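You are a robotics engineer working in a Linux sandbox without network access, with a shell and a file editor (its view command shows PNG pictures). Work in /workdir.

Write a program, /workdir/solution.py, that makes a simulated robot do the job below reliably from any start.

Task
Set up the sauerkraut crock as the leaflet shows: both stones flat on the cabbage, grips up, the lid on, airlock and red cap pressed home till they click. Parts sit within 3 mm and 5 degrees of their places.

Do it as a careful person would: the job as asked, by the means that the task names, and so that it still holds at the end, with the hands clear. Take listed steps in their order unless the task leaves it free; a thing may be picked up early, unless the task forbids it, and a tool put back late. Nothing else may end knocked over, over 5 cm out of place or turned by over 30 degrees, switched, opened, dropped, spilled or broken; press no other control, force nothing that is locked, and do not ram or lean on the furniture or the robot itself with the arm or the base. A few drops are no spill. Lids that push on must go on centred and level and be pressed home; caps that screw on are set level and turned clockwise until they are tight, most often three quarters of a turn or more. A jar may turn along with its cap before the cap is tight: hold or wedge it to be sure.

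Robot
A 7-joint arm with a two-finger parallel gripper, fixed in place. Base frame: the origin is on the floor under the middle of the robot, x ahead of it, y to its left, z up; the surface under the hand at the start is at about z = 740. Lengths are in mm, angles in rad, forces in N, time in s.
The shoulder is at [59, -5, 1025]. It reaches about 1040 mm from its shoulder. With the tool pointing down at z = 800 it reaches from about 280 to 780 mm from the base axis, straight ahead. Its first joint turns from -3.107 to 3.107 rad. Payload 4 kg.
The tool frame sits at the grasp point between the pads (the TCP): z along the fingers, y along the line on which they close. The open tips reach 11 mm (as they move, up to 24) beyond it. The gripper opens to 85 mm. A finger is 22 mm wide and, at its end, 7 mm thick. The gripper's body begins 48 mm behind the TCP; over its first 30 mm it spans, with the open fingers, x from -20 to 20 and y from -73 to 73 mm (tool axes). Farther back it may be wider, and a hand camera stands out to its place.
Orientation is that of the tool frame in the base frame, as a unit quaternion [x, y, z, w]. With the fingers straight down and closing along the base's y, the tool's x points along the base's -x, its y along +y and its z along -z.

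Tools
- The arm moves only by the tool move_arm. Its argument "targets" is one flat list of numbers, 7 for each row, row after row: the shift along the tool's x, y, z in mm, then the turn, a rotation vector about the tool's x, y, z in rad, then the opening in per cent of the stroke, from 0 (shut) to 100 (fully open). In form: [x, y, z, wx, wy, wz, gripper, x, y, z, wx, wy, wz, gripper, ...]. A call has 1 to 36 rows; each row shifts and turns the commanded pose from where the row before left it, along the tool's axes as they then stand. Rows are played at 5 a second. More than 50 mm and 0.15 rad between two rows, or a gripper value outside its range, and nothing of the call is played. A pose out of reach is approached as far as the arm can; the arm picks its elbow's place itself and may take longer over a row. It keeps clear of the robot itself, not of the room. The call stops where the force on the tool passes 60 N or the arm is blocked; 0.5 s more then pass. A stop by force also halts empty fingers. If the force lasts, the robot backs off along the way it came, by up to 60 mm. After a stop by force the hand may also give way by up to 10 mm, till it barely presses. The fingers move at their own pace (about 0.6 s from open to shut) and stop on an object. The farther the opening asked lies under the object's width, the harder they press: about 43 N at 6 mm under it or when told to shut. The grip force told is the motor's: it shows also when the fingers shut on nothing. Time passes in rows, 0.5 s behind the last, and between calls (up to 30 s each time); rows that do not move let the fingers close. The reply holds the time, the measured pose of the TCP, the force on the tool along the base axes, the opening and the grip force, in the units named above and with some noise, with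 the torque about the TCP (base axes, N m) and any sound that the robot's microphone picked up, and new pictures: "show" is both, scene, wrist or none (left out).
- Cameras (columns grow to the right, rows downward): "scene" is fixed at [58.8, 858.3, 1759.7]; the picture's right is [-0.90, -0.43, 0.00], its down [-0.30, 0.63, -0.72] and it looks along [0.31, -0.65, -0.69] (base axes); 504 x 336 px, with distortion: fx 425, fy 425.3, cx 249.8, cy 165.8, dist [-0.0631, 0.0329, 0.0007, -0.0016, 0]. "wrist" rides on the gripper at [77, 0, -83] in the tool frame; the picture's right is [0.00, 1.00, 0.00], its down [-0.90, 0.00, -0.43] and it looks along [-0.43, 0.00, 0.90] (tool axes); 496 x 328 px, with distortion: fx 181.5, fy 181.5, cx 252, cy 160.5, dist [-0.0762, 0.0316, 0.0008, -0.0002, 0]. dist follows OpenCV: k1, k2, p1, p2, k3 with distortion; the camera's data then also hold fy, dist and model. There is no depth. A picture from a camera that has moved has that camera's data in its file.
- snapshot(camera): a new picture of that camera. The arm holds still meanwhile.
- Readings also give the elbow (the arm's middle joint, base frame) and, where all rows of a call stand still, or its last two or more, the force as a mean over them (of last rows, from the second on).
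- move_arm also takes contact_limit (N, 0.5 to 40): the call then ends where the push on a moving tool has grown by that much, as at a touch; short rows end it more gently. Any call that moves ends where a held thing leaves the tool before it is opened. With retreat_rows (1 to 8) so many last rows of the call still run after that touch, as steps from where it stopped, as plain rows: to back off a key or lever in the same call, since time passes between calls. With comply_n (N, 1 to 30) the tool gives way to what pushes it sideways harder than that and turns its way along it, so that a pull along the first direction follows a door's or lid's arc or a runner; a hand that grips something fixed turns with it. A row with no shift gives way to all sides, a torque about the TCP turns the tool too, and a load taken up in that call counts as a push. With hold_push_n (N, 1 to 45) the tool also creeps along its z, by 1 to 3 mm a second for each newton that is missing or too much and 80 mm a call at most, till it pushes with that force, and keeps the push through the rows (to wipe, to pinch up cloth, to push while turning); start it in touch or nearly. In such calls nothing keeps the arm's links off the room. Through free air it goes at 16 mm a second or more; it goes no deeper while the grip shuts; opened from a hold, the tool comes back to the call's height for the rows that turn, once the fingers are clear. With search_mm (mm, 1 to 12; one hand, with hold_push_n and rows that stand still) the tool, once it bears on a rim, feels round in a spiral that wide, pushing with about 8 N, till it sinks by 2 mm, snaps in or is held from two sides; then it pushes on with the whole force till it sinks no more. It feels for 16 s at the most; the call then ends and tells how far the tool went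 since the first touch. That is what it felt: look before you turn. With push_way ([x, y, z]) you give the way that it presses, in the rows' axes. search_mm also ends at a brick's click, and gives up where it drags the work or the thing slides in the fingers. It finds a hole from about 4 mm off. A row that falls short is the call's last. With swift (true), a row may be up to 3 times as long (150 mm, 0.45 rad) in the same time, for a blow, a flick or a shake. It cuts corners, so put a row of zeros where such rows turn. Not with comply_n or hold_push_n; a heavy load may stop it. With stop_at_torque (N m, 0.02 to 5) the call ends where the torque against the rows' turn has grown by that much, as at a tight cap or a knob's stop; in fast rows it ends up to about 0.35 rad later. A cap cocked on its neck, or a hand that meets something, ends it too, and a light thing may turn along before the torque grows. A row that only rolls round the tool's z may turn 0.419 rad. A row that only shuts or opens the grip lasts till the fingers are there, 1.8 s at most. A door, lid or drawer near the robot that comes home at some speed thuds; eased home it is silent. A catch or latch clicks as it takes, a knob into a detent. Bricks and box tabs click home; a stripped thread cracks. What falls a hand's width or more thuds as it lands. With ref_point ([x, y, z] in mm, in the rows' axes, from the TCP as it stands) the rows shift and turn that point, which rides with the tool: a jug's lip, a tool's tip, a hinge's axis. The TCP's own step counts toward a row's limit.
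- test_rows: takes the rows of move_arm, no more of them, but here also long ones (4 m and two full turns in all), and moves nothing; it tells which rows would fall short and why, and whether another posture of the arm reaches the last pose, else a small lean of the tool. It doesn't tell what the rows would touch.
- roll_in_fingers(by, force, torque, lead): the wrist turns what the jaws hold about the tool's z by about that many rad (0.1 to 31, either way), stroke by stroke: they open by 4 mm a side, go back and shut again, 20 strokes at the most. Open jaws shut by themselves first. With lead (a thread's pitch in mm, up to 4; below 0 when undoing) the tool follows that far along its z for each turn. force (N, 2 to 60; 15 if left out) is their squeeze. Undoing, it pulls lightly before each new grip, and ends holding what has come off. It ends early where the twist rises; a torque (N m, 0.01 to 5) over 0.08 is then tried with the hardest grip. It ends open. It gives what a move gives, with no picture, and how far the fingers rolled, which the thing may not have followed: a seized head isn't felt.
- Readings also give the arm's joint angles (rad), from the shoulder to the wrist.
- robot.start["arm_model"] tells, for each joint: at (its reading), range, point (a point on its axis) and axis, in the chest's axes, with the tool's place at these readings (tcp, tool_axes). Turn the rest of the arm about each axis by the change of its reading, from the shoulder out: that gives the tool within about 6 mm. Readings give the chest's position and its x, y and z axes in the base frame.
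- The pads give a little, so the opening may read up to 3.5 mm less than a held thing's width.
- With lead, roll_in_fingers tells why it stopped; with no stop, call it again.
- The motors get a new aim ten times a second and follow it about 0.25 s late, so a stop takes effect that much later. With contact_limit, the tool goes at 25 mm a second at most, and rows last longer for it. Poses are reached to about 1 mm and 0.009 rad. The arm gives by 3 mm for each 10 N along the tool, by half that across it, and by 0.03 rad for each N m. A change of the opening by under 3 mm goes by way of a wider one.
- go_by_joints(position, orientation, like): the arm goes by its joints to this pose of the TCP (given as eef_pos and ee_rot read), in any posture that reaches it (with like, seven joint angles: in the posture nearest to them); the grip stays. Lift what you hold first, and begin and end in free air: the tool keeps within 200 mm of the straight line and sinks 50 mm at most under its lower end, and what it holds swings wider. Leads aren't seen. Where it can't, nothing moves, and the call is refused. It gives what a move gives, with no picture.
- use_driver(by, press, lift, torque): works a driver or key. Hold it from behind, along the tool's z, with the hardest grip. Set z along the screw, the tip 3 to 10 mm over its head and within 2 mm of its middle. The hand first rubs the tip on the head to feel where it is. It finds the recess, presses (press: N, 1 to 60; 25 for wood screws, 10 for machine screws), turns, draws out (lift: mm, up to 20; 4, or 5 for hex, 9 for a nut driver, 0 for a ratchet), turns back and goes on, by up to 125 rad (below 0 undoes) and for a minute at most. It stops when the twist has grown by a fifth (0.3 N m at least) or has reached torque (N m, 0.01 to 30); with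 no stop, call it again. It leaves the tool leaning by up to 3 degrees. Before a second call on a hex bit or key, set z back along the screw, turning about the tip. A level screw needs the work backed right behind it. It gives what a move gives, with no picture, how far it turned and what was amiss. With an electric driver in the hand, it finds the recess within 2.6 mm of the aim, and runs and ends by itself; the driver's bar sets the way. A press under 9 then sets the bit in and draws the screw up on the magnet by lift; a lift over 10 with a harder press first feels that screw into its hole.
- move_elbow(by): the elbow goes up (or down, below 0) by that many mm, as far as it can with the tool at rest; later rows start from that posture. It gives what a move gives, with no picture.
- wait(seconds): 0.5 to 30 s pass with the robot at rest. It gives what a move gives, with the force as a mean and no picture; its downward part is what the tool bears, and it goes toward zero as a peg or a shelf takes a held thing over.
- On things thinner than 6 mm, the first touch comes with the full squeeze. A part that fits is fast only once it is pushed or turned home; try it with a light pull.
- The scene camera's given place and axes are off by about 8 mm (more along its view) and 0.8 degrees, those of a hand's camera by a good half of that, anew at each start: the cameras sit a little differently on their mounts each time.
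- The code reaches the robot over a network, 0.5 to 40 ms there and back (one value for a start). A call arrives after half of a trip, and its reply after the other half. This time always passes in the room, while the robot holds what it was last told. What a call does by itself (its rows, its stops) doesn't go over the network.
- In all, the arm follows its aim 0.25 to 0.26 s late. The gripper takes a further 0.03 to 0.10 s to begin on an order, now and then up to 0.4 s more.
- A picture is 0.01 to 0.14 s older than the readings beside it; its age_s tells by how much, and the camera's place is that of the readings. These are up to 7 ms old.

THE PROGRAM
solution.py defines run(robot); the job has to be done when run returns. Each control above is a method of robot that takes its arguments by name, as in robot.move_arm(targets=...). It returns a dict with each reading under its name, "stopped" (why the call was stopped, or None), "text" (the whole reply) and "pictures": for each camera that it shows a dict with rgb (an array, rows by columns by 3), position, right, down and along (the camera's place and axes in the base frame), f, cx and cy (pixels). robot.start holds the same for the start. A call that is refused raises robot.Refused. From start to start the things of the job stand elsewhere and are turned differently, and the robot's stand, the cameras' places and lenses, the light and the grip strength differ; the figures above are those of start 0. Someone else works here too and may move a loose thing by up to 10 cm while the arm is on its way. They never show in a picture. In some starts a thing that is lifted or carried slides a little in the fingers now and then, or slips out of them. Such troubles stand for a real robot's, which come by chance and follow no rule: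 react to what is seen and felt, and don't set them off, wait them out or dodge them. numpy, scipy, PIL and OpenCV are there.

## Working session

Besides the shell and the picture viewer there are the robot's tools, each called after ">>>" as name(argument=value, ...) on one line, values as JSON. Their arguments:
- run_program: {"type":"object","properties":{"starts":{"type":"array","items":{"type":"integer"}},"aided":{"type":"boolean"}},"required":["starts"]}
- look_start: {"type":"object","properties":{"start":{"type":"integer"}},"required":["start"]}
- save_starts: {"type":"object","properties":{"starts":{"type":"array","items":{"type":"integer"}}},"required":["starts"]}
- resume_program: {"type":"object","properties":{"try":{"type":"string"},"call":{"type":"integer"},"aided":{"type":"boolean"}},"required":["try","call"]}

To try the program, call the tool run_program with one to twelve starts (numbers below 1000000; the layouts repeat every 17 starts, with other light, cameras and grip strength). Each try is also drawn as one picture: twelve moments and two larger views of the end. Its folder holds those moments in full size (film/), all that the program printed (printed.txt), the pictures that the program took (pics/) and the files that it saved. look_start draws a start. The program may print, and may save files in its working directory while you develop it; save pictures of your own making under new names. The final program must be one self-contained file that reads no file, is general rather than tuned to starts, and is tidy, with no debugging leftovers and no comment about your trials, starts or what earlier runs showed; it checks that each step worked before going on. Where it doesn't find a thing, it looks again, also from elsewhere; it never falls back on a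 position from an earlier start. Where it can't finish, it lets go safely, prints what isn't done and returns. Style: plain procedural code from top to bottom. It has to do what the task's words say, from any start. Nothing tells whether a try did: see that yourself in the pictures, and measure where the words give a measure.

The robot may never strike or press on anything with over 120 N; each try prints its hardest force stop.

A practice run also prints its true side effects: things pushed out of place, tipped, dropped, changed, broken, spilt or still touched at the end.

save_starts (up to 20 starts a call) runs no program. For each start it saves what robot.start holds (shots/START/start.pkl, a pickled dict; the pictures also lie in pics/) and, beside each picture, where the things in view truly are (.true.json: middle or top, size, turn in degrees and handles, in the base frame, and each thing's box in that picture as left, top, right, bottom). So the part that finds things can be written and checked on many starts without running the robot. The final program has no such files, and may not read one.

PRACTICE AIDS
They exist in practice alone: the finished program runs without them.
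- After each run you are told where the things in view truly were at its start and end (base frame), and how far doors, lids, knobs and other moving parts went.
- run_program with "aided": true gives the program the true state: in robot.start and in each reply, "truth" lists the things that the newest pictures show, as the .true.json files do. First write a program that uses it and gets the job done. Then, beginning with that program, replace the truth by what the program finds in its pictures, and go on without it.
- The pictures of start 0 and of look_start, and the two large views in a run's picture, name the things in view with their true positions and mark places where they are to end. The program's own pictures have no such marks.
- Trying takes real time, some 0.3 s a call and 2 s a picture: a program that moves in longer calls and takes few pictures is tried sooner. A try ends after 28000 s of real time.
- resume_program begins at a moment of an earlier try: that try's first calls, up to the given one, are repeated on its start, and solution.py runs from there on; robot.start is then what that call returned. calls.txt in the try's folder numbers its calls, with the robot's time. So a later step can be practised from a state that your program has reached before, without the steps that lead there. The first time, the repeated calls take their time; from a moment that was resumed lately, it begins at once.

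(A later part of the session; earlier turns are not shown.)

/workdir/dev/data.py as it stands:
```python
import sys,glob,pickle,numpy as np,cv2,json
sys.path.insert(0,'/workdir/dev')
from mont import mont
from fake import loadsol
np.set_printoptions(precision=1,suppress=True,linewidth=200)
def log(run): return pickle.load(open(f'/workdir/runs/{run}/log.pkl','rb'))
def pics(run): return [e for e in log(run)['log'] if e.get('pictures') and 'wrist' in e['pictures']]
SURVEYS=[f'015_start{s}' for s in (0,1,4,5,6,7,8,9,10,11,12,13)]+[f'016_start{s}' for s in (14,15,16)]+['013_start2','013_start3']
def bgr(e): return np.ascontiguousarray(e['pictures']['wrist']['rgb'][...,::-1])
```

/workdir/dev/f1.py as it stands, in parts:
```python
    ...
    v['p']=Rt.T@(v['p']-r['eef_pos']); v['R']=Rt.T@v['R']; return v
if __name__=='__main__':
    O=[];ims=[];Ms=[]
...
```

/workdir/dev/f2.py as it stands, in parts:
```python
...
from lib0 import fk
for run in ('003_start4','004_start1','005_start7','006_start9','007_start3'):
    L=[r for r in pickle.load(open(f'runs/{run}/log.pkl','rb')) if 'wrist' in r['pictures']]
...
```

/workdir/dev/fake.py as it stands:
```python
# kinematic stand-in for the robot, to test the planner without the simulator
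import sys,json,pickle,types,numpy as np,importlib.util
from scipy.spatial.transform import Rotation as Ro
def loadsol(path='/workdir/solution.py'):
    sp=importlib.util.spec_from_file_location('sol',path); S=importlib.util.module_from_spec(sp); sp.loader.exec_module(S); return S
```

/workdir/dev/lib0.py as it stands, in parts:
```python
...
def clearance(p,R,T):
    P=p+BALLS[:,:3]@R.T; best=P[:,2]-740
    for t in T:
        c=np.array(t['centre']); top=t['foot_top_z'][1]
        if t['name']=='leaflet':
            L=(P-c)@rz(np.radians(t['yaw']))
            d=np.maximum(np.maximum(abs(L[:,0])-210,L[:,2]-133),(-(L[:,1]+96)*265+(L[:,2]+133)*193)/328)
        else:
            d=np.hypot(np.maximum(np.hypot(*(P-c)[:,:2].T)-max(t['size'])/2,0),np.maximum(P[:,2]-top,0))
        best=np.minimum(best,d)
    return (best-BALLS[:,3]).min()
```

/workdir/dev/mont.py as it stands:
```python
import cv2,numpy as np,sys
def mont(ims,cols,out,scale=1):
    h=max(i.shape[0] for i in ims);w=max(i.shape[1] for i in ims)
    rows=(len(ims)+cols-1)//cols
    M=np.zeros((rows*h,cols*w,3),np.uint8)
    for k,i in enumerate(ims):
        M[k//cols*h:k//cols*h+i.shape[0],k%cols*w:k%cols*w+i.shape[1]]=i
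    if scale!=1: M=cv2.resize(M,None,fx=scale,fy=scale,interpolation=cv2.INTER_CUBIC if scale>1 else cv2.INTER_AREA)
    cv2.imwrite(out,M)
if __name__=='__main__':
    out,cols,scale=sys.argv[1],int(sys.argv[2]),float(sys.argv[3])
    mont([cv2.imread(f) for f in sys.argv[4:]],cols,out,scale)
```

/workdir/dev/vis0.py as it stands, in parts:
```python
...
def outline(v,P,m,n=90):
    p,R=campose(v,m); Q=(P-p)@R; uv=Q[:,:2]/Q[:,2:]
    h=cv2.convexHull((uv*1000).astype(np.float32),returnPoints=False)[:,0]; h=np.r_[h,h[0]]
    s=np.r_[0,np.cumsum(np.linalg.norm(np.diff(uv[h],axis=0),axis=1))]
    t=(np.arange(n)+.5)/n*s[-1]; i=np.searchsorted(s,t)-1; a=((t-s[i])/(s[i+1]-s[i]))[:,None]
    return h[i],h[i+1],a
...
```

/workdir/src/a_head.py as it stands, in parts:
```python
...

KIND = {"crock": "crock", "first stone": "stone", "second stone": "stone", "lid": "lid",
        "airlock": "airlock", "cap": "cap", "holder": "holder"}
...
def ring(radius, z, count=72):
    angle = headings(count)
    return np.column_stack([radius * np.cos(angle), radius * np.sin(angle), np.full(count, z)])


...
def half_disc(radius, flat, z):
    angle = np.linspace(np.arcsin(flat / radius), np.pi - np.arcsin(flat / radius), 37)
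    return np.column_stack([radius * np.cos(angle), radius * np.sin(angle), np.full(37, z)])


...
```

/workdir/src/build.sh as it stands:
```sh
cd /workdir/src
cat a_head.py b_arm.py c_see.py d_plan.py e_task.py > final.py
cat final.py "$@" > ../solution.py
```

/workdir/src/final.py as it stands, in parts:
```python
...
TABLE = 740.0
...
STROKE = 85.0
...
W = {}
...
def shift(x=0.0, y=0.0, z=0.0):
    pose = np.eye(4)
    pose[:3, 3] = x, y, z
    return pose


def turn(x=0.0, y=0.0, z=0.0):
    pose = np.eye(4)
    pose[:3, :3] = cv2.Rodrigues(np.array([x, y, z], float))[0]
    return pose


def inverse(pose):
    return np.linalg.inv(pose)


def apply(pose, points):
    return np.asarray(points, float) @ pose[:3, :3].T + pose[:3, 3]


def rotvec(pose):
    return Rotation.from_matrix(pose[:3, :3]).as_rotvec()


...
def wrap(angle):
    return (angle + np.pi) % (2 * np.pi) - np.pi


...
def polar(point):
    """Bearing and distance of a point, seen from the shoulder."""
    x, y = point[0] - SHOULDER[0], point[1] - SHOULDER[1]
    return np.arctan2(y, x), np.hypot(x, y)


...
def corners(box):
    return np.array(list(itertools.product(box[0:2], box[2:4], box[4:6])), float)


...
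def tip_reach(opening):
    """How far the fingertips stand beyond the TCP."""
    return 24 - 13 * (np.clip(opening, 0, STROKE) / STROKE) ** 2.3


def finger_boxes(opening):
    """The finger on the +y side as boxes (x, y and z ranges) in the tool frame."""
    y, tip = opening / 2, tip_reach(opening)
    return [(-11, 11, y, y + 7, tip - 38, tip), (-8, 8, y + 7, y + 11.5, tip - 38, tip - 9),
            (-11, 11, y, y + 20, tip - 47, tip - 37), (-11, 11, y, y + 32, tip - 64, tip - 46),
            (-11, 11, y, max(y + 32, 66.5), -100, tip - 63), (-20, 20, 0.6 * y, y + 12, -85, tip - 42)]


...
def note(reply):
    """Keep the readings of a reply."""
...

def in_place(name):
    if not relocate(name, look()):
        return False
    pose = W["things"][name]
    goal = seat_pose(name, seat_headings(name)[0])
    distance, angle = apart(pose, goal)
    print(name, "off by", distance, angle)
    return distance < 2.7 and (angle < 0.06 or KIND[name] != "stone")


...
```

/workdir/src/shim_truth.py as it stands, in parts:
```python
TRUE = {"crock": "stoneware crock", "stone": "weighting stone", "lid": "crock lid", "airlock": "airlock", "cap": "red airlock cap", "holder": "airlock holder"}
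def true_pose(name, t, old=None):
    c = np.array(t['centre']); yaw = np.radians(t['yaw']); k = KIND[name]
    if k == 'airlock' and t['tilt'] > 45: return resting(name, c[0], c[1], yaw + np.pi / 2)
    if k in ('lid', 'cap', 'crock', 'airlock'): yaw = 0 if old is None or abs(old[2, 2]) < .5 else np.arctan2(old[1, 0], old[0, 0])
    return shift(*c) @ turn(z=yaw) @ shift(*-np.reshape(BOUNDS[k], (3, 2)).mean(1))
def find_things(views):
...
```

View /workdir/viz/a.png

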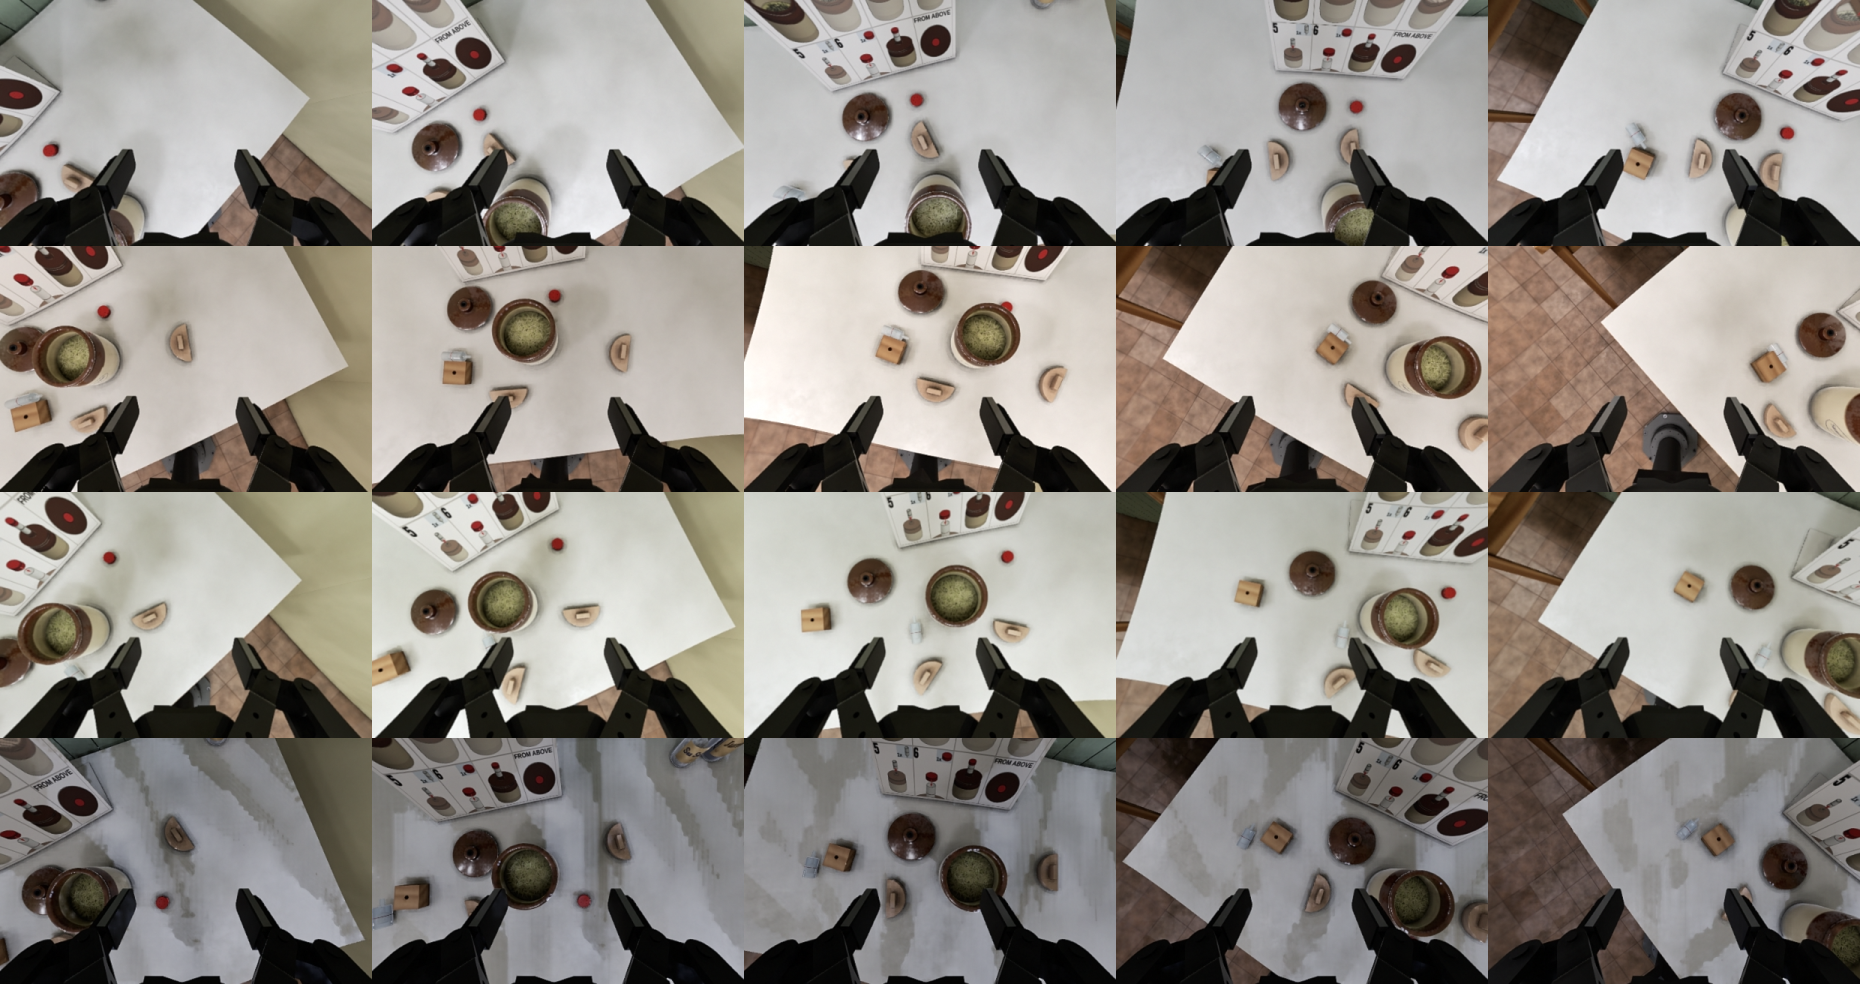

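```bash
cd /workdir/src; cat > c_see.py <<'E'


# ---------------------------------------------------------------- pictures

def project(view, points):
    """Pixels of points given in the base frame."""
    local = apply(inverse(view["tool"] @ W["mount"]), points)
    x, y = (local[:, :2] / np.maximum(local[:, 2:], 1)).T
    k1, k2, p1, p2, k3 = view["dist"]
    r2 = np.minimum(x * x + y * y, 4)
    gain = 1 + r2 * (k1 + r2 * (k2 + r2 * k3))
    bent = np.column_stack([x * gain + 2 * p1 * x * y + p2 * (r2 + 2 * x * x),
                            y * gain + p1 * (r2 + 2 * y * y) + 2 * p2 * x * y])
    return bent * view["lens"][[0, 1], [0, 1]] + view["lens"][:2, 2]


def rays(view, pixels):
    """The camera's place and the unit directions in which it sees these pixels."""
    camera = view["tool"] @ W["mount"]
    flat = cv2.undistortPoints(np.float64(pixels)[:, None], view["lens"], view["dist"])[:, 0]
    ways = np.column_stack([flat, np.ones(len(flat))]) @ camera[:3, :3].T
    return camera[:3, 3], ways / np.linalg.norm(ways, axis=1, keepdims=True)


def covered(view, clouds, margin):
    """The pixels that these convex shapes cover, widened by a margin."""
    mask = np.zeros(view["light"].shape, np.uint8)
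    for cloud in clouds:
        cv2.fillConvexPoly(mask, cv2.convexHull(np.int32(project(view, cloud).clip(-2000, 2000).round())), 1)
    return cv2.dilate(mask, np.ones((2 * margin + 1, 2 * margin + 1))) > 0


def hand_pixels(view):
    boxes = [corners(box) for box in finger_boxes(view["opening"]) + [(-38, 30, 0, 38, -85, -62)]]
    return covered(view, [apply(view["tool"], box * (1, side, 1)) for box in boxes for side in (1, -1)], 2)


def make_view(picture):
    """A picture with the tool's pose, balanced so that the table is white, and its colour channels."""
    rgb = picture["rgb"].astype(np.float32)
    light = rgb.mean(2)
    rgb /= np.maximum(np.median(rgb[light >= np.percentile(light, 65)], 0), 1)
    view = dict(tool=W["tool"], opening=W["opening"], rgb=rgb, light=rgb.mean(2), dark=-rgb.mean(2),
                red=rgb[..., 0] - rgb[..., 1], warm=rgb[..., 0] - rgb[..., 2],
                dist=np.array(picture.get("dist", np.zeros(5)), float),
                lens=np.array([[picture["f"], 0, picture["cx"]],
                               [0, picture.get("fy", picture["f"]), picture["cy"]], [0, 0, 1]]))
    view["hidden"] = hand_pixels(view)
    return view


def look():
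    reply = note(W["robot"].move_arm(targets=[0.0] * 6 + [100 * W["asked"] / STROKE], show="wrist"))
    return make_view(reply["pictures"]["wrist"])


def sample(image, pixels, order=1):
    return map_coordinates(image, np.moveaxis(pixels, -1, 0)[::-1], order=order, mode="nearest")


def in_sight(view, pixels, hidden):
    height, width = hidden.shape
    inside = ((pixels > 3) & (pixels < (width - 4, height - 4))).all(-1)
    return inside & ~sample(hidden, pixels, 0)


# ---------------------------------------------------------------- fitting outlines

def silhouette(view, cloud):
    """Points about 2 pixels apart on a convex shape's outline, with their pixels and outward normals."""
    local = apply(inverse(view["tool"] @ W["mount"]), cloud)
    flat = local[:, :2] / np.maximum(local[:, 2:], 1) * view["lens"][0, 0]
    hull = cv2.convexHull(np.float32(flat), returnPoints=False)[:, 0]
    hull = np.append(hull, hull[0])
    run = np.append(0, np.cumsum(np.linalg.norm(np.diff(flat[hull], axis=0), axis=1)))
    stations = np.linspace(0, run[-1], int(np.clip(run[-1] / 2, 16, 240)), endpoint=False) + 0.01
    side = np.clip(np.searchsorted(run, stations) - 1, 0, len(hull) - 2)
    way = cloud[hull[side + 1]] - cloud[hull[side]]
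    points = cloud[hull[side]] + way * ((stations - run[side]) / np.diff(run)[side])[:, None]
    pixels = project(view, points)
    along = project(view, points + 0.01 * way) - pixels
    return points, pixels, along[:, ::-1] * (1, -1) / np.linalg.norm(along, axis=1, keepdims=True)


def edge_steps(view, channel, pixels, normals, reach):
    """How much the channel falls outward, in half pixels from -reach to reach across an outline."""
    stations = np.arange(-reach - 1, reach + 1.01, 0.5)
    across = pixels[:, None] + stations[:, None] * normals[:, None]
    along = (normals[:, ::-1] * (1, -1))[:, None]

    def steps(image):
        profile = sum(sample(image, across + side * along) for side in (-1, 0, 1)) / 6
        return profile[:, :-4] + profile[:, 1:-3] - profile[:, 3:-1] - profile[:, 4:]

    if channel == "any":
        return np.sqrt(steps(view["light"]) ** 2 + steps(view["warm"]) ** 2)
    return steps(view[channel])


def edge_offsets(view, channel, pixels, normals, reach):
    """Where along each normal the nearest strong edge lies, and whether there is one."""
    steps = edge_steps(view, channel, pixels, normals, reach)
    stations = np.linspace(-reach, reach, steps.shape[1])
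    peaks = (steps[:, 1:-1] > steps[:, :-2]) & (steps[:, 1:-1] >= steps[:, 2:])
    best = (peaks * steps[:, 1:-1] * np.exp(-0.5 * (stations[1:-1] / reach) ** 2)).argmax(1)
    rows = np.arange(len(best))
    before, peak, after = (steps[rows, best + k] for k in range(3))
    offsets = stations[best + 1] + 0.25 * (before - after) / np.minimum(before - 2 * peak + after, -1e-6)
    return offsets, peaks[rows, best] & (peak > 0.02)


def fit(outlines, pose, views, pivot, leeway, reaches=(7, 4, 3, 2, 2)):
    """Move a pose until its outlines lie on the pictures' edges.

    An outline is a convex cloud, the channel in which it is bright, and clouds that hide parts of it.
    `leeway` tells how far the pose may shift and turn along the axes of `pivot`.
    Returns the pose and the share of the visible outline that found its edge.
    """
    leeway = np.array(leeway, float)
    free = np.flatnonzero(leeway)
    nudges = [pivot @ shift(*step[:3]) @ turn(*step[3:]) @ inverse(pivot) for step in 1e-3 * np.eye(6)[free]]
    change, moved, share = np.zeros(6), pose, 0.0
    for reach in reaches:
        slopes, offsets, visible = [], [], 0
        for view, (cloud, channel, screens) in itertools.product(views, outlines):
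            points, pixels, normals = silhouette(view, apply(moved, cloud))
            hidden = view["hidden"] | covered(view, [apply(moved, screen) for screen in screens], 1)
            seen = in_sight(view, pixels, hidden)
            offset, found = edge_offsets(view, channel, pixels, normals, reach)
            slope = [((project(view, apply(nudge, points)) - pixels) * normals).sum(1) * 1e3 for nudge in nudges]
            slopes.append(np.transpose(slope)[seen & found])
            offsets.append(offset[seen & found])
            visible += seen.sum()
        slopes, offsets = np.vstack(slopes), np.concatenate(offsets)
        if len(offsets) < 10:
            return pose, 0.0
        step = np.zeros(len(free))
        for scale in np.linspace(0.6, 0.2, 8) * reach:
            weighted = slopes.T / (1 + ((offsets - slopes @ step) / scale) ** 2)
            step = np.linalg.solve(weighted @ slopes + np.diag(leeway[free] ** -2),
                                   weighted @ offsets - change[free] * leeway[free] ** -2)
        change[free] += step
        moved = pivot @ shift(*change[:3]) @ turn(*change[3:]) @ inverse(pivot) @ pose
        share = (np.abs(offsets - slopes @ step) < 1).sum() / visible
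    return moved, share


def pad_outlines(opening):
    y, tip = opening / 2, tip_reach(opening)
    pad = np.vstack([corners((-PAD[0], PAD[0], y + PAD[3], y + PAD[2], tip + PAD[4] - 1, tip + PAD[4])),
                     corners((-PAD[1], PAD[1], y + PAD[3], y + PAD[2], tip - 37, tip - 36))])
    screens = [corners((-13, 13, y + 6, y + 15, tip - 45, tip - 9)), corners((-16, 16, y - 4, y + 20, tip - 50, tip - 34))]
    return [(pad * (1, side, 1), "dark", [screen * (1, side, 1) for screen in screens]) for side in (1, -1)]


PAD = [9.5, 11, 6.5, 0, 0]


def calibrate(views):
    """Correct the camera's place on the hand, so that the pads' known shape fits their picture."""
    light = np.sort([view["light"] for view in views], 0)[-2:].mean(0)
    clean = dict(views[0], tool=np.eye(4), dark=-light, hidden=np.zeros(light.shape, bool))
    outlines = pad_outlines(np.mean([view["opening"] for view in views]))
    points, _, normals = map(np.vstack, zip(*(silhouette(clean, cloud) for cloud, _, _ in outlines)))
    tips = points[:, 2] > points[:, 2].max() - 9

    def contrast(offset):
        pixels = project(clean, points[tips] + offset)
        step = sample(light, pixels + 2 * normals[tips]) - sample(light, pixels - 2 * normals[tips])
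        return np.minimum(step, 0.4).mean()

    rough = shift(*max(itertools.product(np.arange(-15, 15.1, 2), repeat=3), key=contrast))
    pose, share = fit(outlines, rough, [clean], W["mount"], (9, 9, 9, 0.002, 0.002, 0.01), (4, 3, 2, 2, 2))
    if share > 0.5:
        W["mount"] = inverse(pose) @ W["mount"]
        for view in views:
            view["hidden"] = hand_pixels(view)
    return share > 0.5


# ---------------------------------------------------------------- the leaflet

def find_leaflet(views):
    """Points on the leaflet's sloping face, from marks that two pictures share."""
    sift, marks, points = cv2.SIFT_create(contrastThreshold=0.02), [], [np.zeros((0, 3))]
    for view in views:
        keys, codes = sift.detectAndCompute(np.uint8(np.clip(210 * view["light"], 0, 255)), np.uint8(~view["hidden"]))
        if len(keys) > 2:
            marks.append((*rays(view, [key.pt for key in keys]), codes))
    for (eye_a, ways_a, codes_a), (eye_b, ways_b, codes_b) in itertools.combinations(marks, 2):
        pairs = [(m.queryIdx, m.trainIdx) for m, n in cv2.BFMatcher().knnMatch(codes_a, codes_b, 2)
                 if m.distance < 0.8 * n.distance]
        for i, j in pairs:
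            a, b = ways_a[i], ways_b[j]
            (s, t), *_ = np.linalg.lstsq(np.column_stack([a, -b]), eye_b - eye_a, rcond=None)
            if a @ b < 0.985 and min(s, t) > 0 and np.linalg.norm(eye_a + s * a - eye_b - t * b) < 5:
                points.append([eye_a + s * a])
    points = np.vstack(points)
    points = points[(points[:, 2] > TABLE + 10) & (points[:, 2] < TABLE + LEAFLET[2])]
    width, depth, height = LEAFLET
    best = (0, None, None)
    for heading in W["bearing"] + np.radians(np.arange(-60, 60.1, 1)):
        local = apply(turn(z=-heading), points)
        foot = local[:, 0] - (local[:, 2] - TABLE) * depth / height
        near = np.abs(foot[:, None] - foot) < 6
        if len(near) and near.sum(1).max() > best[0]:
            on_face = near[near.sum(1).argmax()]
            best = (on_face.sum(), heading, np.median(foot[on_face]), *np.percentile(local[on_face, 1], (1, 99)))
    if best[0] < 15:
        return np.zeros((0, 3))
    _, heading, foot, right, left = best
    right, left = min(right - 20, left + 20 - width), max(left + 20, right - 20 + width)
    W["dbg"] = best
    face = [(foot + depth * up, y, TABLE + height * up) for up in np.linspace(0, 1, 28)
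            for y in np.arange(right, left + 6, 12)]
    return apply(turn(z=heading), face)


LEAFLET = (420, 193, 265)
E
cat >> ../dev/data.py <<'E'
import os,subprocess
subprocess.run('sh /workdir/src/build.sh shim_log.py shim_truth.py; cp /workdir/solution.py /tmp/aided.py; cp /workdir/src/final.py /tmp/final.py',shell=True) if not os.environ.get('NOBUILD') else 0
S=loadsol('/tmp/final.py'); W=S.W; A=loadsol('/tmp/aided.py')
def nominal():
    m=S.shift(77,0,-83.3)@S.turn(y=np.radians(-25.5))@S.turn(z=np.pi/2); return m
def view(e):
    W['clicks']=0; S.note(e); v=S.make_view(e['pictures']['wrist']); v['e']=e; return v
def begin(run,n=None):
    P=pics(run); W.clear(); W.update(mount=nominal(),things={},held=None,done=set(),leaflet=np.zeros((0,3)))
    sc=log(run)['start']['pictures']['scene']; W['bearing']=S.polar(sc['position']+sc['along']*(740-sc['position'][2])/sc['along'][2])[0]
    V=[view(e) for e in P if 'survey' in e['stack']]
    ok=S.calibrate(V)
    return V,P
def mounterr():
    d=S.inverse(nominal())@W['mount']; return np.r_[d[:3,3],np.degrees(S.rotvec(d))]
def show(v,clouds,centre=None,half=70,sc=3,gamma=.8,pts=None):
    c=S.project(v,np.array([centre],float))[0].astype(int)
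    M=np.array([[sc,0,(half-c[0])*sc],[0,sc,(half-c[1])*sc]],float)
    im=cv2.warpAffine(np.clip(np.maximum(v['rgb'],0)**gamma*210,0,255).astype(np.uint8)[...,::-1].copy(),M,(int(2*half*sc),int(2*half*sc)),flags=cv2.INTER_CUBIC)
    for P in clouds:
        px=S.silhouette(v,P)[1][::2]
        for u,ok in zip(px*sc+M[:,2],S.in_sight(v,px,v['hidden'])): cv2.circle(im,(int(u[0]*16),int(u[1]*16)),12,(0,255,0) if ok else (255,0,255),-1,cv2.LINE_AA,4)
    return im
E
cd ..; cat > dev/t1.py <<'E'
from data import *
import time
Ms=[];ims=[]
for run in SURVEYS:
    t=time.time(); V,P=begin(run); Ms.append(mounterr()); t1=time.time()
    L=S.find_leaflet(V); T=[t for v in V for t in v['e']['truth'] if t['name']=='leaflet']
    b=W.get('dbg'); s=''
    if T and b:
        c=S.apply(S.turn(z=-b[1]),T[0]['centre']); s='dyaw %.1f dfoot %.1f ends %.0f %.0f'%(np.degrees(S.wrap(b[1]-np.radians(T[0]['yaw']+90))),b[2]-(c[0]-96.5),b[3]-c[1],b[4]-c[1])
    print(run,Ms[-1],b and b[0],s,'%.1f %.1f'%(t1-t,time.time()-t1))
    v=dict(V[0],tool=np.eye(4),rgb=np.sort([v['rgb'] for v in V],0)[-2:].mean(0),hidden=V[0]['hidden']&False)
    ims.append(show(v,[o[0] for o in S.pad_outlines(85.2)],(0,-46,-3),32,6))
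print(np.mean(Ms,0),np.std(Ms,0)); mont(ims[:8],4,'viz/a.png')
E
python3 dev/t1.py
```

```text
015_start0 [ 3.7 -2.5  5.8  0.   0.   0. ] 63 dyaw -0.6 dfoot -19.1 ends -168 197 0.5 0.3
015_start1 [-2.3 -2.8 -7.   0.   0.   0.2] 76 dyaw -1.2 dfoot -14.4 ends -185 443 0.7 0.3
015_start4 [ 5.2 -2.1 -8.4  0.  -0.  -0.3] 54 dyaw 0.2 dfoot -15.6 ends -154 194 0.8 0.3
015_start5 [-1.2 -2.5  1.5  0.   0.   0.3] 43 dyaw -0.1 dfoot -14.3 ends -155 164 0.6 0.2
015_start6 [-3.2  0.1  6.2  0.   0.   0.3] 51 dyaw 0.5 dfoot -16.6 ends -154 192 0.7 0.3
015_start7 [-0.9 -4.  -1.   0.   0.   0. ] 48  0.7 0.3
015_start8 [ 1.4 -4.4  2.3  0.  -0.  -0.5] 28  0.7 0.2
015_start9 [-0.7  2.6 -5.3  0.   0.  -0.1] 49  0.5 0.3
015_start10 [ 3.  -3.5  6.3  0.  -0.   0. ] 63 dyaw 0.7 dfoot -15.2 ends -195 195 0.7 0.4
015_start11 [-0.6  0.7  2.1  0.   0.  -0.3] 16  0.5 0.3
015_start12 [-0.7  3.1  6.3  0.  -0.   0.1] 24  0.7 0.3
015_start13 [ 2.4 -1.5 -5.3  0.  -0.  -0.2] 53  0.7 0.3
016_start14 [-1.1 -0.   2.9  0.   0.  -0.1] 76 dyaw 0.5 dfoot -14.4 ends -213 195 0.7 0.2
016_start15 [-2.3 -4.8 -4.2  0.   0.  -0.1] 20  0.7 0.3
016_start16 [ 3.1 -0.4 -2.5  0.   0.   0.1] 76 dyaw 0.3 dfoot -13.6 ends -163 178 0.7 0.3
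013_start2 [ 3.6 -2.7  1.   0.   0.  -0.1] 48 dyaw -0.6 dfoot -14.0 ends -171 183 0.7 0.3
013_start3 [ 5.6 -3.4 -3.2  0.  -0.  -0.2] 60 dyaw -4.7 dfoot -11.1 ends -170 154 0.7 0.3
[ 0.9 -1.7 -0.2  0.   0.  -0. ] [2.7 2.3 4.8 0.  0.  0.2]
```

View /workdir/viz/a.png

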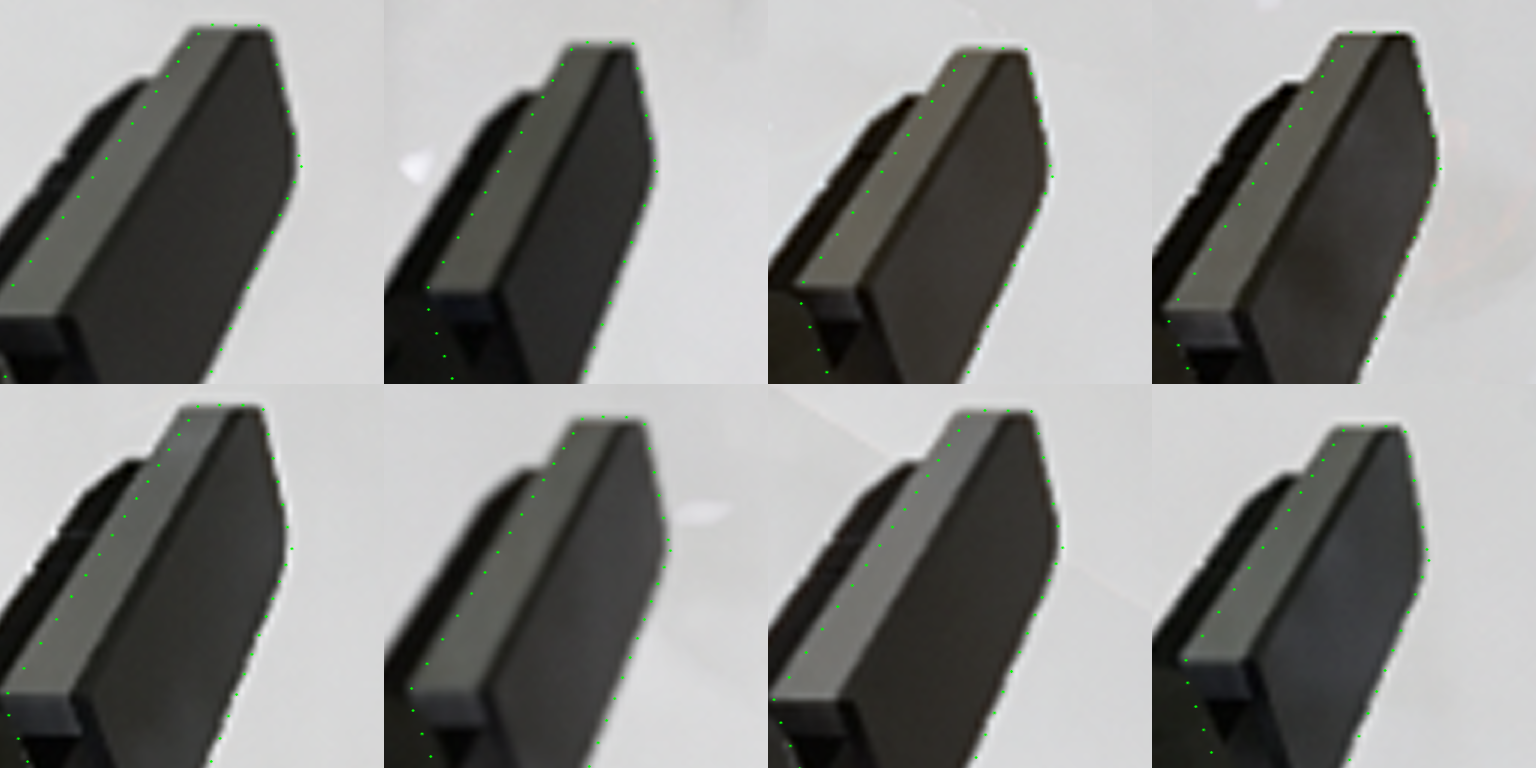

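```bash
cd /workdir; cat > dev/t2.py <<'E'
from data import *
np.set_printoptions(precision=2)
R=S.rings
names=['cap r','cap h','cap top r','lid r','lid z1','lid z2','grom r','grom z','st r','st flat','st h','bar x','bar y0','bar y1','bar z','cr r','cr z','cr z2','cr band r','cr band z','pad tip x','pad x','pad out','pad in','pad tip']
g0=np.array([18.75,13,18.75,73.5,8,11,9.5,36,58.5,1.5,17.5,20.5,18.3,32.3,36,74.5,126,121,75,96,9.5,11,7.3,0,0]); sg=np.array([1,1,1,1,2,2,1,1,1,1,1,1,1,1,1,2,2,2,2,4,2,1,1,1,2.])
def shapes(kind,g):
    if kind=='cap': return [(R((g[0],0),(g[0],g[1]-1.5),(g[2],g[1])),'red',[])]
    if kind=='lid': return [(R((g[3],g[4]),(g[3],g[5]),(19.5,35)),'dark',[]),(R((g[6],g[7])),'dark',[])]
    if kind=='stone':
        bar=(-g[11],g[11],g[12],g[13],17.5,g[14])
        return [(np.vstack([S.half_disc(g[8],g[9],z) for z in (1,g[10])]),'red',[S.corners(bar)])]
    if kind=='crock': return [(R((g[15],g[16]),(g[15],g[17]),(g[18],g[19])),'dark',[])]
    if kind=='pad':
        S.PAD[:]=g[20:25]; return S.pad_outlines(85.2)
x=list(g0); sig=list(sg); items=[]; MI={}
def par(v,s): x.extend(v); sig.extend(s); return np.arange(len(x)-len(v),len(x))
def tw(p): return S.shift(*p[:3])@S.turn(*p[3:]/100)
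for run in ['003_start4','004_start1','005_start7','006_start9','013_start2','013_start3']:
    L=log(run); P=[e for e in (L['log'] if isinstance(L,dict) else L) if e.get('pictures') and 'wrist' in e['pictures']]
    W.update(mount=nominal()); V=[view(e) for e in P]; op=[v for v in V if v['opening']>84]; S.calibrate(op); m0=mounterr(); M0=W['mount']
    for v in V: v['hidden']=S.hand_pixels(v)
    mi=par(np.zeros(6),[5,5,5,1,1,1]); MI[run]=(mi,M0,m0)
    light=np.sort([v['light'] for v in op],0)[-2:].mean(0)
    items.append((dict(op[0],tool=np.eye(4),dark=-light,hidden=light<-1),'pad',np.eye(4),None,mi,M0))
    known={}
    for v in V:
        if v['e'].get('state',{}).get('held'): continue
        for t in v['e'].get('truth',[]):
            for name in ('cap','lid','first stone','crock'):
                k=S.KIND[name]
                if t['name']!=A.TRUE[k] or t['foot_top_z'][0]>742 or t['tilt']>1: continue
                if k=='crock' and 'lid' in v['e'].get('state',{}).get('done',()) or k=='crock' and 'in_place' in v['e'].get('stack',()): continue
                if np.linalg.norm(S.apply(v['tool'],(77,0,-83))-t['centre'])>480: continue
                key=(k,tuple(t['centre']))
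                if key not in known: known[key]=par(np.zeros(3),[3,3,2 if k=='stone' else 1e-3])
                items.append((v,k,A.true_pose(name,t),known[key],mi,M0))
    MI[run]+=(known,)
x=np.array(x,float);x0=x.copy();sig=np.array(sig,float)
def cloud(it,x,j):
    v,k,T,pi,mi,M0=it; W['mount']=M0@tw(x[mi])
    if pi is not None: T=S.shift(*x[pi][:2])@T@S.turn(z=x[pi][2]/100)
    c,ch,sc=shapes(k,x[:25])[j]; return S.apply(T,c),ch,[S.apply(T,s) for s in sc]
from scipy.spatial import cKDTree
own={'cap':range(0,3),'lid':range(3,8),'stone':range(8,11),'crock':range(15,20),'pad':range(20,25)}
def sil(v,c):
    local=S.apply(S.inverse(v['tool']@W['mount']),c); flat=local[:,:2]/np.maximum(local[:,2:],1)*181
    h=cv2.convexHull(np.float32(flat),returnPoints=False)[:,0]; h=np.append(h,h[0]); run=np.append(0,np.cumsum(np.linalg.norm(np.diff(flat[h],axis=0),axis=1)))
    st=np.linspace(0,run[-1],int(np.clip(run[-1]/2,16,240)),endpoint=False)+.01; s=np.clip(np.searchsorted(run,st)-1,0,len(h)-2)
    return h[s],h[s+1],((st-run[s])/np.diff(run)[s])[:,None]
for reach in (6,4,3,2,2):
    H=np.diag(1/sig**2); b=(x0-x)/sig**2; st={}
    for it in items:
        v=it[0]
        for j in range(len(shapes(it[1],x[:25]))):
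            c,ch,sc=cloud(it,x,j)
            if S.apply(S.inverse(v['tool']@W['mount']),c)[:,2].min()<30: continue
            pts,px,nr=S.silhouette(v,c); i0,i1,a=sil(v,c); ok=S.in_sight(v,px,v['hidden']|S.covered(v,sc,1)); off,f=S.edge_offsets(v,ch,px,nr,reach); ok&=f
            if ok.sum()<8: continue
            idx=np.r_[list(own[it[1]]),it[4],[] if it[3] is None else it[3]].astype(int); J=[]
            for k in idx:
                y=x.copy();y[k]+=.01; c2=cloud(it,y,j)[0]; J.append(((S.project(v,c2[i0]*(1-a)+c2[i1]*a)-px)*nr).sum(1)/.01)
            J=np.array(J).T[ok]; r=off[ok]; w=1/(1+(r/(.25*reach))**2)*(1 if it[1]!='pad' else 1)
            H[np.ix_(idx,idx)]+=J.T@(J*w[:,None]); b[idx]+=J.T@(w*r); st.setdefault((it[1],j),[]).append(r)
    x+=np.linalg.solve(H,b)
print({k:round(float(np.median(np.abs(np.concatenate(r)))),2) for k,r in st.items()})
sd=np.sqrt(np.diag(np.linalg.inv(H)))
print(', '.join('%s %.2f(%.2f)'%q for q in zip(names,x,sd)))
for run,(mi,M0,m0,known) in MI.items():
    W['mount']=M0@tw(x[mi]); print(run,m0,mounterr(),'| things-truth',np.array([x[p][:2] for p in known.values()]).ravel().round(1))
E
time python3 dev/t2.py
```

```text
Traceback (most recent call last):
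  File "/workdir/dev/t2.py", line 61, in <module>
    y=x.copy();y[k]+=.01; c2=cloud(it,y,j)[0]; J.append(((S.project(v,c2[i0]*(1-a)+c2[i1]*a)-px)*nr).sum(1)/.01)
                                                          ~~~~~~~~~~~~~~~~~~~~~~~~~~~~~~~~~~^~~
ValueError: operands could not be broadcast together with shapes (146,2) (147,2) 

real	0m7.601s
user	0m6.682s
sys	0m1.037s
```

```bash
cd /workdir; sed -i "s/np.maximum(local\[:,2:\],1)\*181$/np.maximum(local[:,2:],1)*v['lens'][0,0]/" dev/t2.py; time python3 dev/t2.py
```

```text
{('pad', 0): 0.13, ('pad', 1): 0.16, ('stone', 0): 0.27, ('cap', 0): 0.27, ('crock', 0): 0.29, ('lid', 0): 0.29, ('lid', 1): 0.22}
cap r 17.59(0.06), cap h 12.63(0.07), cap top r 18.65(0.04), lid r 73.23(0.03), lid z1 10.21(0.06), lid z2 12.08(0.06), grom r 10.51(0.04), grom z 35.20(0.06), st r 57.84(0.05), st flat 1.40(0.08), st h 16.88(0.06), bar x 20.50(1.00), bar y0 18.30(1.00), bar y1 32.30(1.00), bar z 36.00(1.00), cr r 72.72(0.03), cr z 126.55(0.05), cr z2 121.00(2.00), cr band r 74.71(0.05), cr band z 95.49(0.11), pad tip x 9.36(0.13), pad x 10.34(0.41), pad out 7.68(0.19), pad in -0.28(0.08), pad tip -1.01(0.19)
003_start4 [ 5.22 -2.18 -8.44  0.   -0.   -0.32] [ 5.04 -1.47 -8.23  0.09  0.04 -0.35] | things-truth [-0.2  0.  -0.2  0.2 -0.2 -0.1 -0.3  0.4 -1.4 -0.6]
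004_start1 [-2.33 -2.8  -7.07  0.    0.    0.18] [-2.12 -2.59 -7.57 -0.04 -0.05  0.25] | things-truth [ 0.3  0.4 -0.3  0.6 -0.   0.3  0.1 -0.3  0.8  0.  -0.3 -0.3]
005_start7 [-0.88 -4.11 -1.31  0.    0.    0.04] [-2.03 -3.44 -1.79  0.09  0.46 -0.1 ] | things-truth [ 0.2 -0.3 -0.8  0.3 -0.2 -0.3 -0.4  0.5  0.7  0.2]
006_start9 [-0.73  2.63 -5.43  0.    0.   -0.15] [-0.76  3.9  -5.33  0.26  0.05 -0.11] | things-truth [ 0.3 -0.2 -0.4  0.5  0.1 -0.1 -0.1  0.2  0.1  0.2]
013_start2 [ 3.64 -2.7   0.96  0.01  0.   -0.07] [ 2.86 -1.98  0.37  0.04  0.28 -0.18] | things-truth [ 0.1 -0.  -0.3  0.4 -0.1  0.5  0.2  0.3  0.5 -0.3]
013_start3 [ 5.63 -3.43 -3.25  0.01 -0.   -0.16] [ 4.75 -3.16 -4.07 -0.06  0.33 -0.29] | things-truth [ 0.7 -0.   0.5 -0.1  0.2  1.  -0.2  0.6  0.8  0.3]
real	0m15.542s
user	0m14.879s
sys	0m0.908s
```

```bash
cd /workdir; python3 - <<'E'
s=open('src/c_see.py').read()
a=s.index('def pad_outlines');b=s.index('def calibrate')
s=s[:a]+'''def pad_outlines(opening):
    y, tip = opening / 2 - 0.3, tip_reach(opening) - 1
    pad = np.vstack([corners((-9.4, 9.4, y, y + 8, tip - 1, tip)), corners((-10.4, 10.4, y, y + 8, tip - 36, tip - 35))])
    screens = [corners((-13, 13, y + 6, y + 15, tip - 44, tip - 8)), corners((-16, 16, y - 4, y + 20, tip - 49, tip - 33))]
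    return [(pad * (1, side, 1), "dark", [screen * (1, side, 1) for screen in screens]) for side in (1, -1)]


'''+s[b:]
s=s.replace('''            best = (on_face.sum(), heading, np.median(foot[on_face]), *np.percentile(local[on_face, 1], (1, 99)))
    if best[0] < 15:''','''            best = (on_face.sum(), heading, np.median(foot[on_face]), *np.percentile(local[on_face, 1], (4, 96)))
    if best[0] < 12:''')
open('src/c_see.py','w').write(s)
E
cat > dev/t3.py <<'E'
from data import *
np.set_printoptions(precision=2)
C={}
def things(V):
    A.W.update(things={}); 
    import io,contextlib
    with contextlib.redirect_stdout(io.StringIO()): A.find_things([dict(reply=v['e']) for v in V])
    return dict(A.W['things'])
if __name__=='__main__':
  for run in SURVEYS:
    V,P=begin(run); T=things(V)
    spots={'cabbage':('crock',S.ring(15,78,8)),'rim':('crock',S.ring(68,127,16)),'stone':('first stone',[(40,15,17),(-40,15,17),(0,46,17),(0,8,17),(25,40,17),(0,25,36)]),'lid':('lid',S.ring(50,17,12)),'cap':('cap',S.ring(8,13,6)),'holder':('holder',S.ring(22,32,8)),'air':('airlock',[(10,0,35),(10,0,70),(10,6,40),(10,-6,65)])}
    for k,(n,p) in spots.items():
        Pw=S.apply(T[n],p); v=min(V,key=lambda v:np.linalg.norm(v['tool'][:2,3]-Pw[0,:2])); px=S.project(v,Pw); ok=S.in_sight(v,px,v['hidden'])
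        if ok.sum()>2:
            rgb=np.median([S.sample(v['rgb'][...,c],px[ok]) for c in range(3)],1); L=rgb.mean(); C.setdefault(k,[]).append([L,(rgb[0]-rgb[1])/L,(rgb[1]-rgb[2])/L])
  for k,c in C.items(): c=np.array(c); print(k,len(c),'L,rg,gb min',c.min(0),'med',np.median(c,0),'max',c.max(0))
  ims=[]
  for run in ('015_start0','015_start8','015_start10'):
    V,P=begin(run); v=V[3]; L=v['light']+.05
    ims+=[np.uint8(np.clip(x,0,255))[...,None].repeat(3,2) for x in (v['light']*200,128+v['red']/L*300,128+(v['warm']-v['red'])/L*400)]
  mont(ims,3,'viz/a.png')
E
python3 dev/t3.py
```

```text
cabbage 17 L,rg,gb min [0.44 0.01 0.25] med [0.54 0.04 0.35] max [0.64 0.09 0.4 ]
rim 17 L,rg,gb min [0.24 0.15 0.04] med [0.29 0.42 0.24] max [0.53 0.49 0.29]
stone 17 L,rg,gb min [0.44 0.12 0.11] med [0.66 0.18 0.15] max [0.87 0.22 0.21]
lid 17 L,rg,gb min [0.2  0.36 0.2 ] med [0.24 0.5  0.26] max [0.3  0.53 0.35]
cap 17 L,rg,gb min [ 0.21  1.09 -0.06] med [0.32 1.6  0.06] max [0.5  1.8  0.12]
holder 17 L,rg,gb min [0.59 0.2  0.25] med [0.65 0.26 0.27] max [0.74 0.3  0.29]
air 17 L,rg,gb min [ 0.84 -0.06 -0.07] med [ 0.9  -0.04 -0.03] max [ 0.95 -0.02 -0.02]
```

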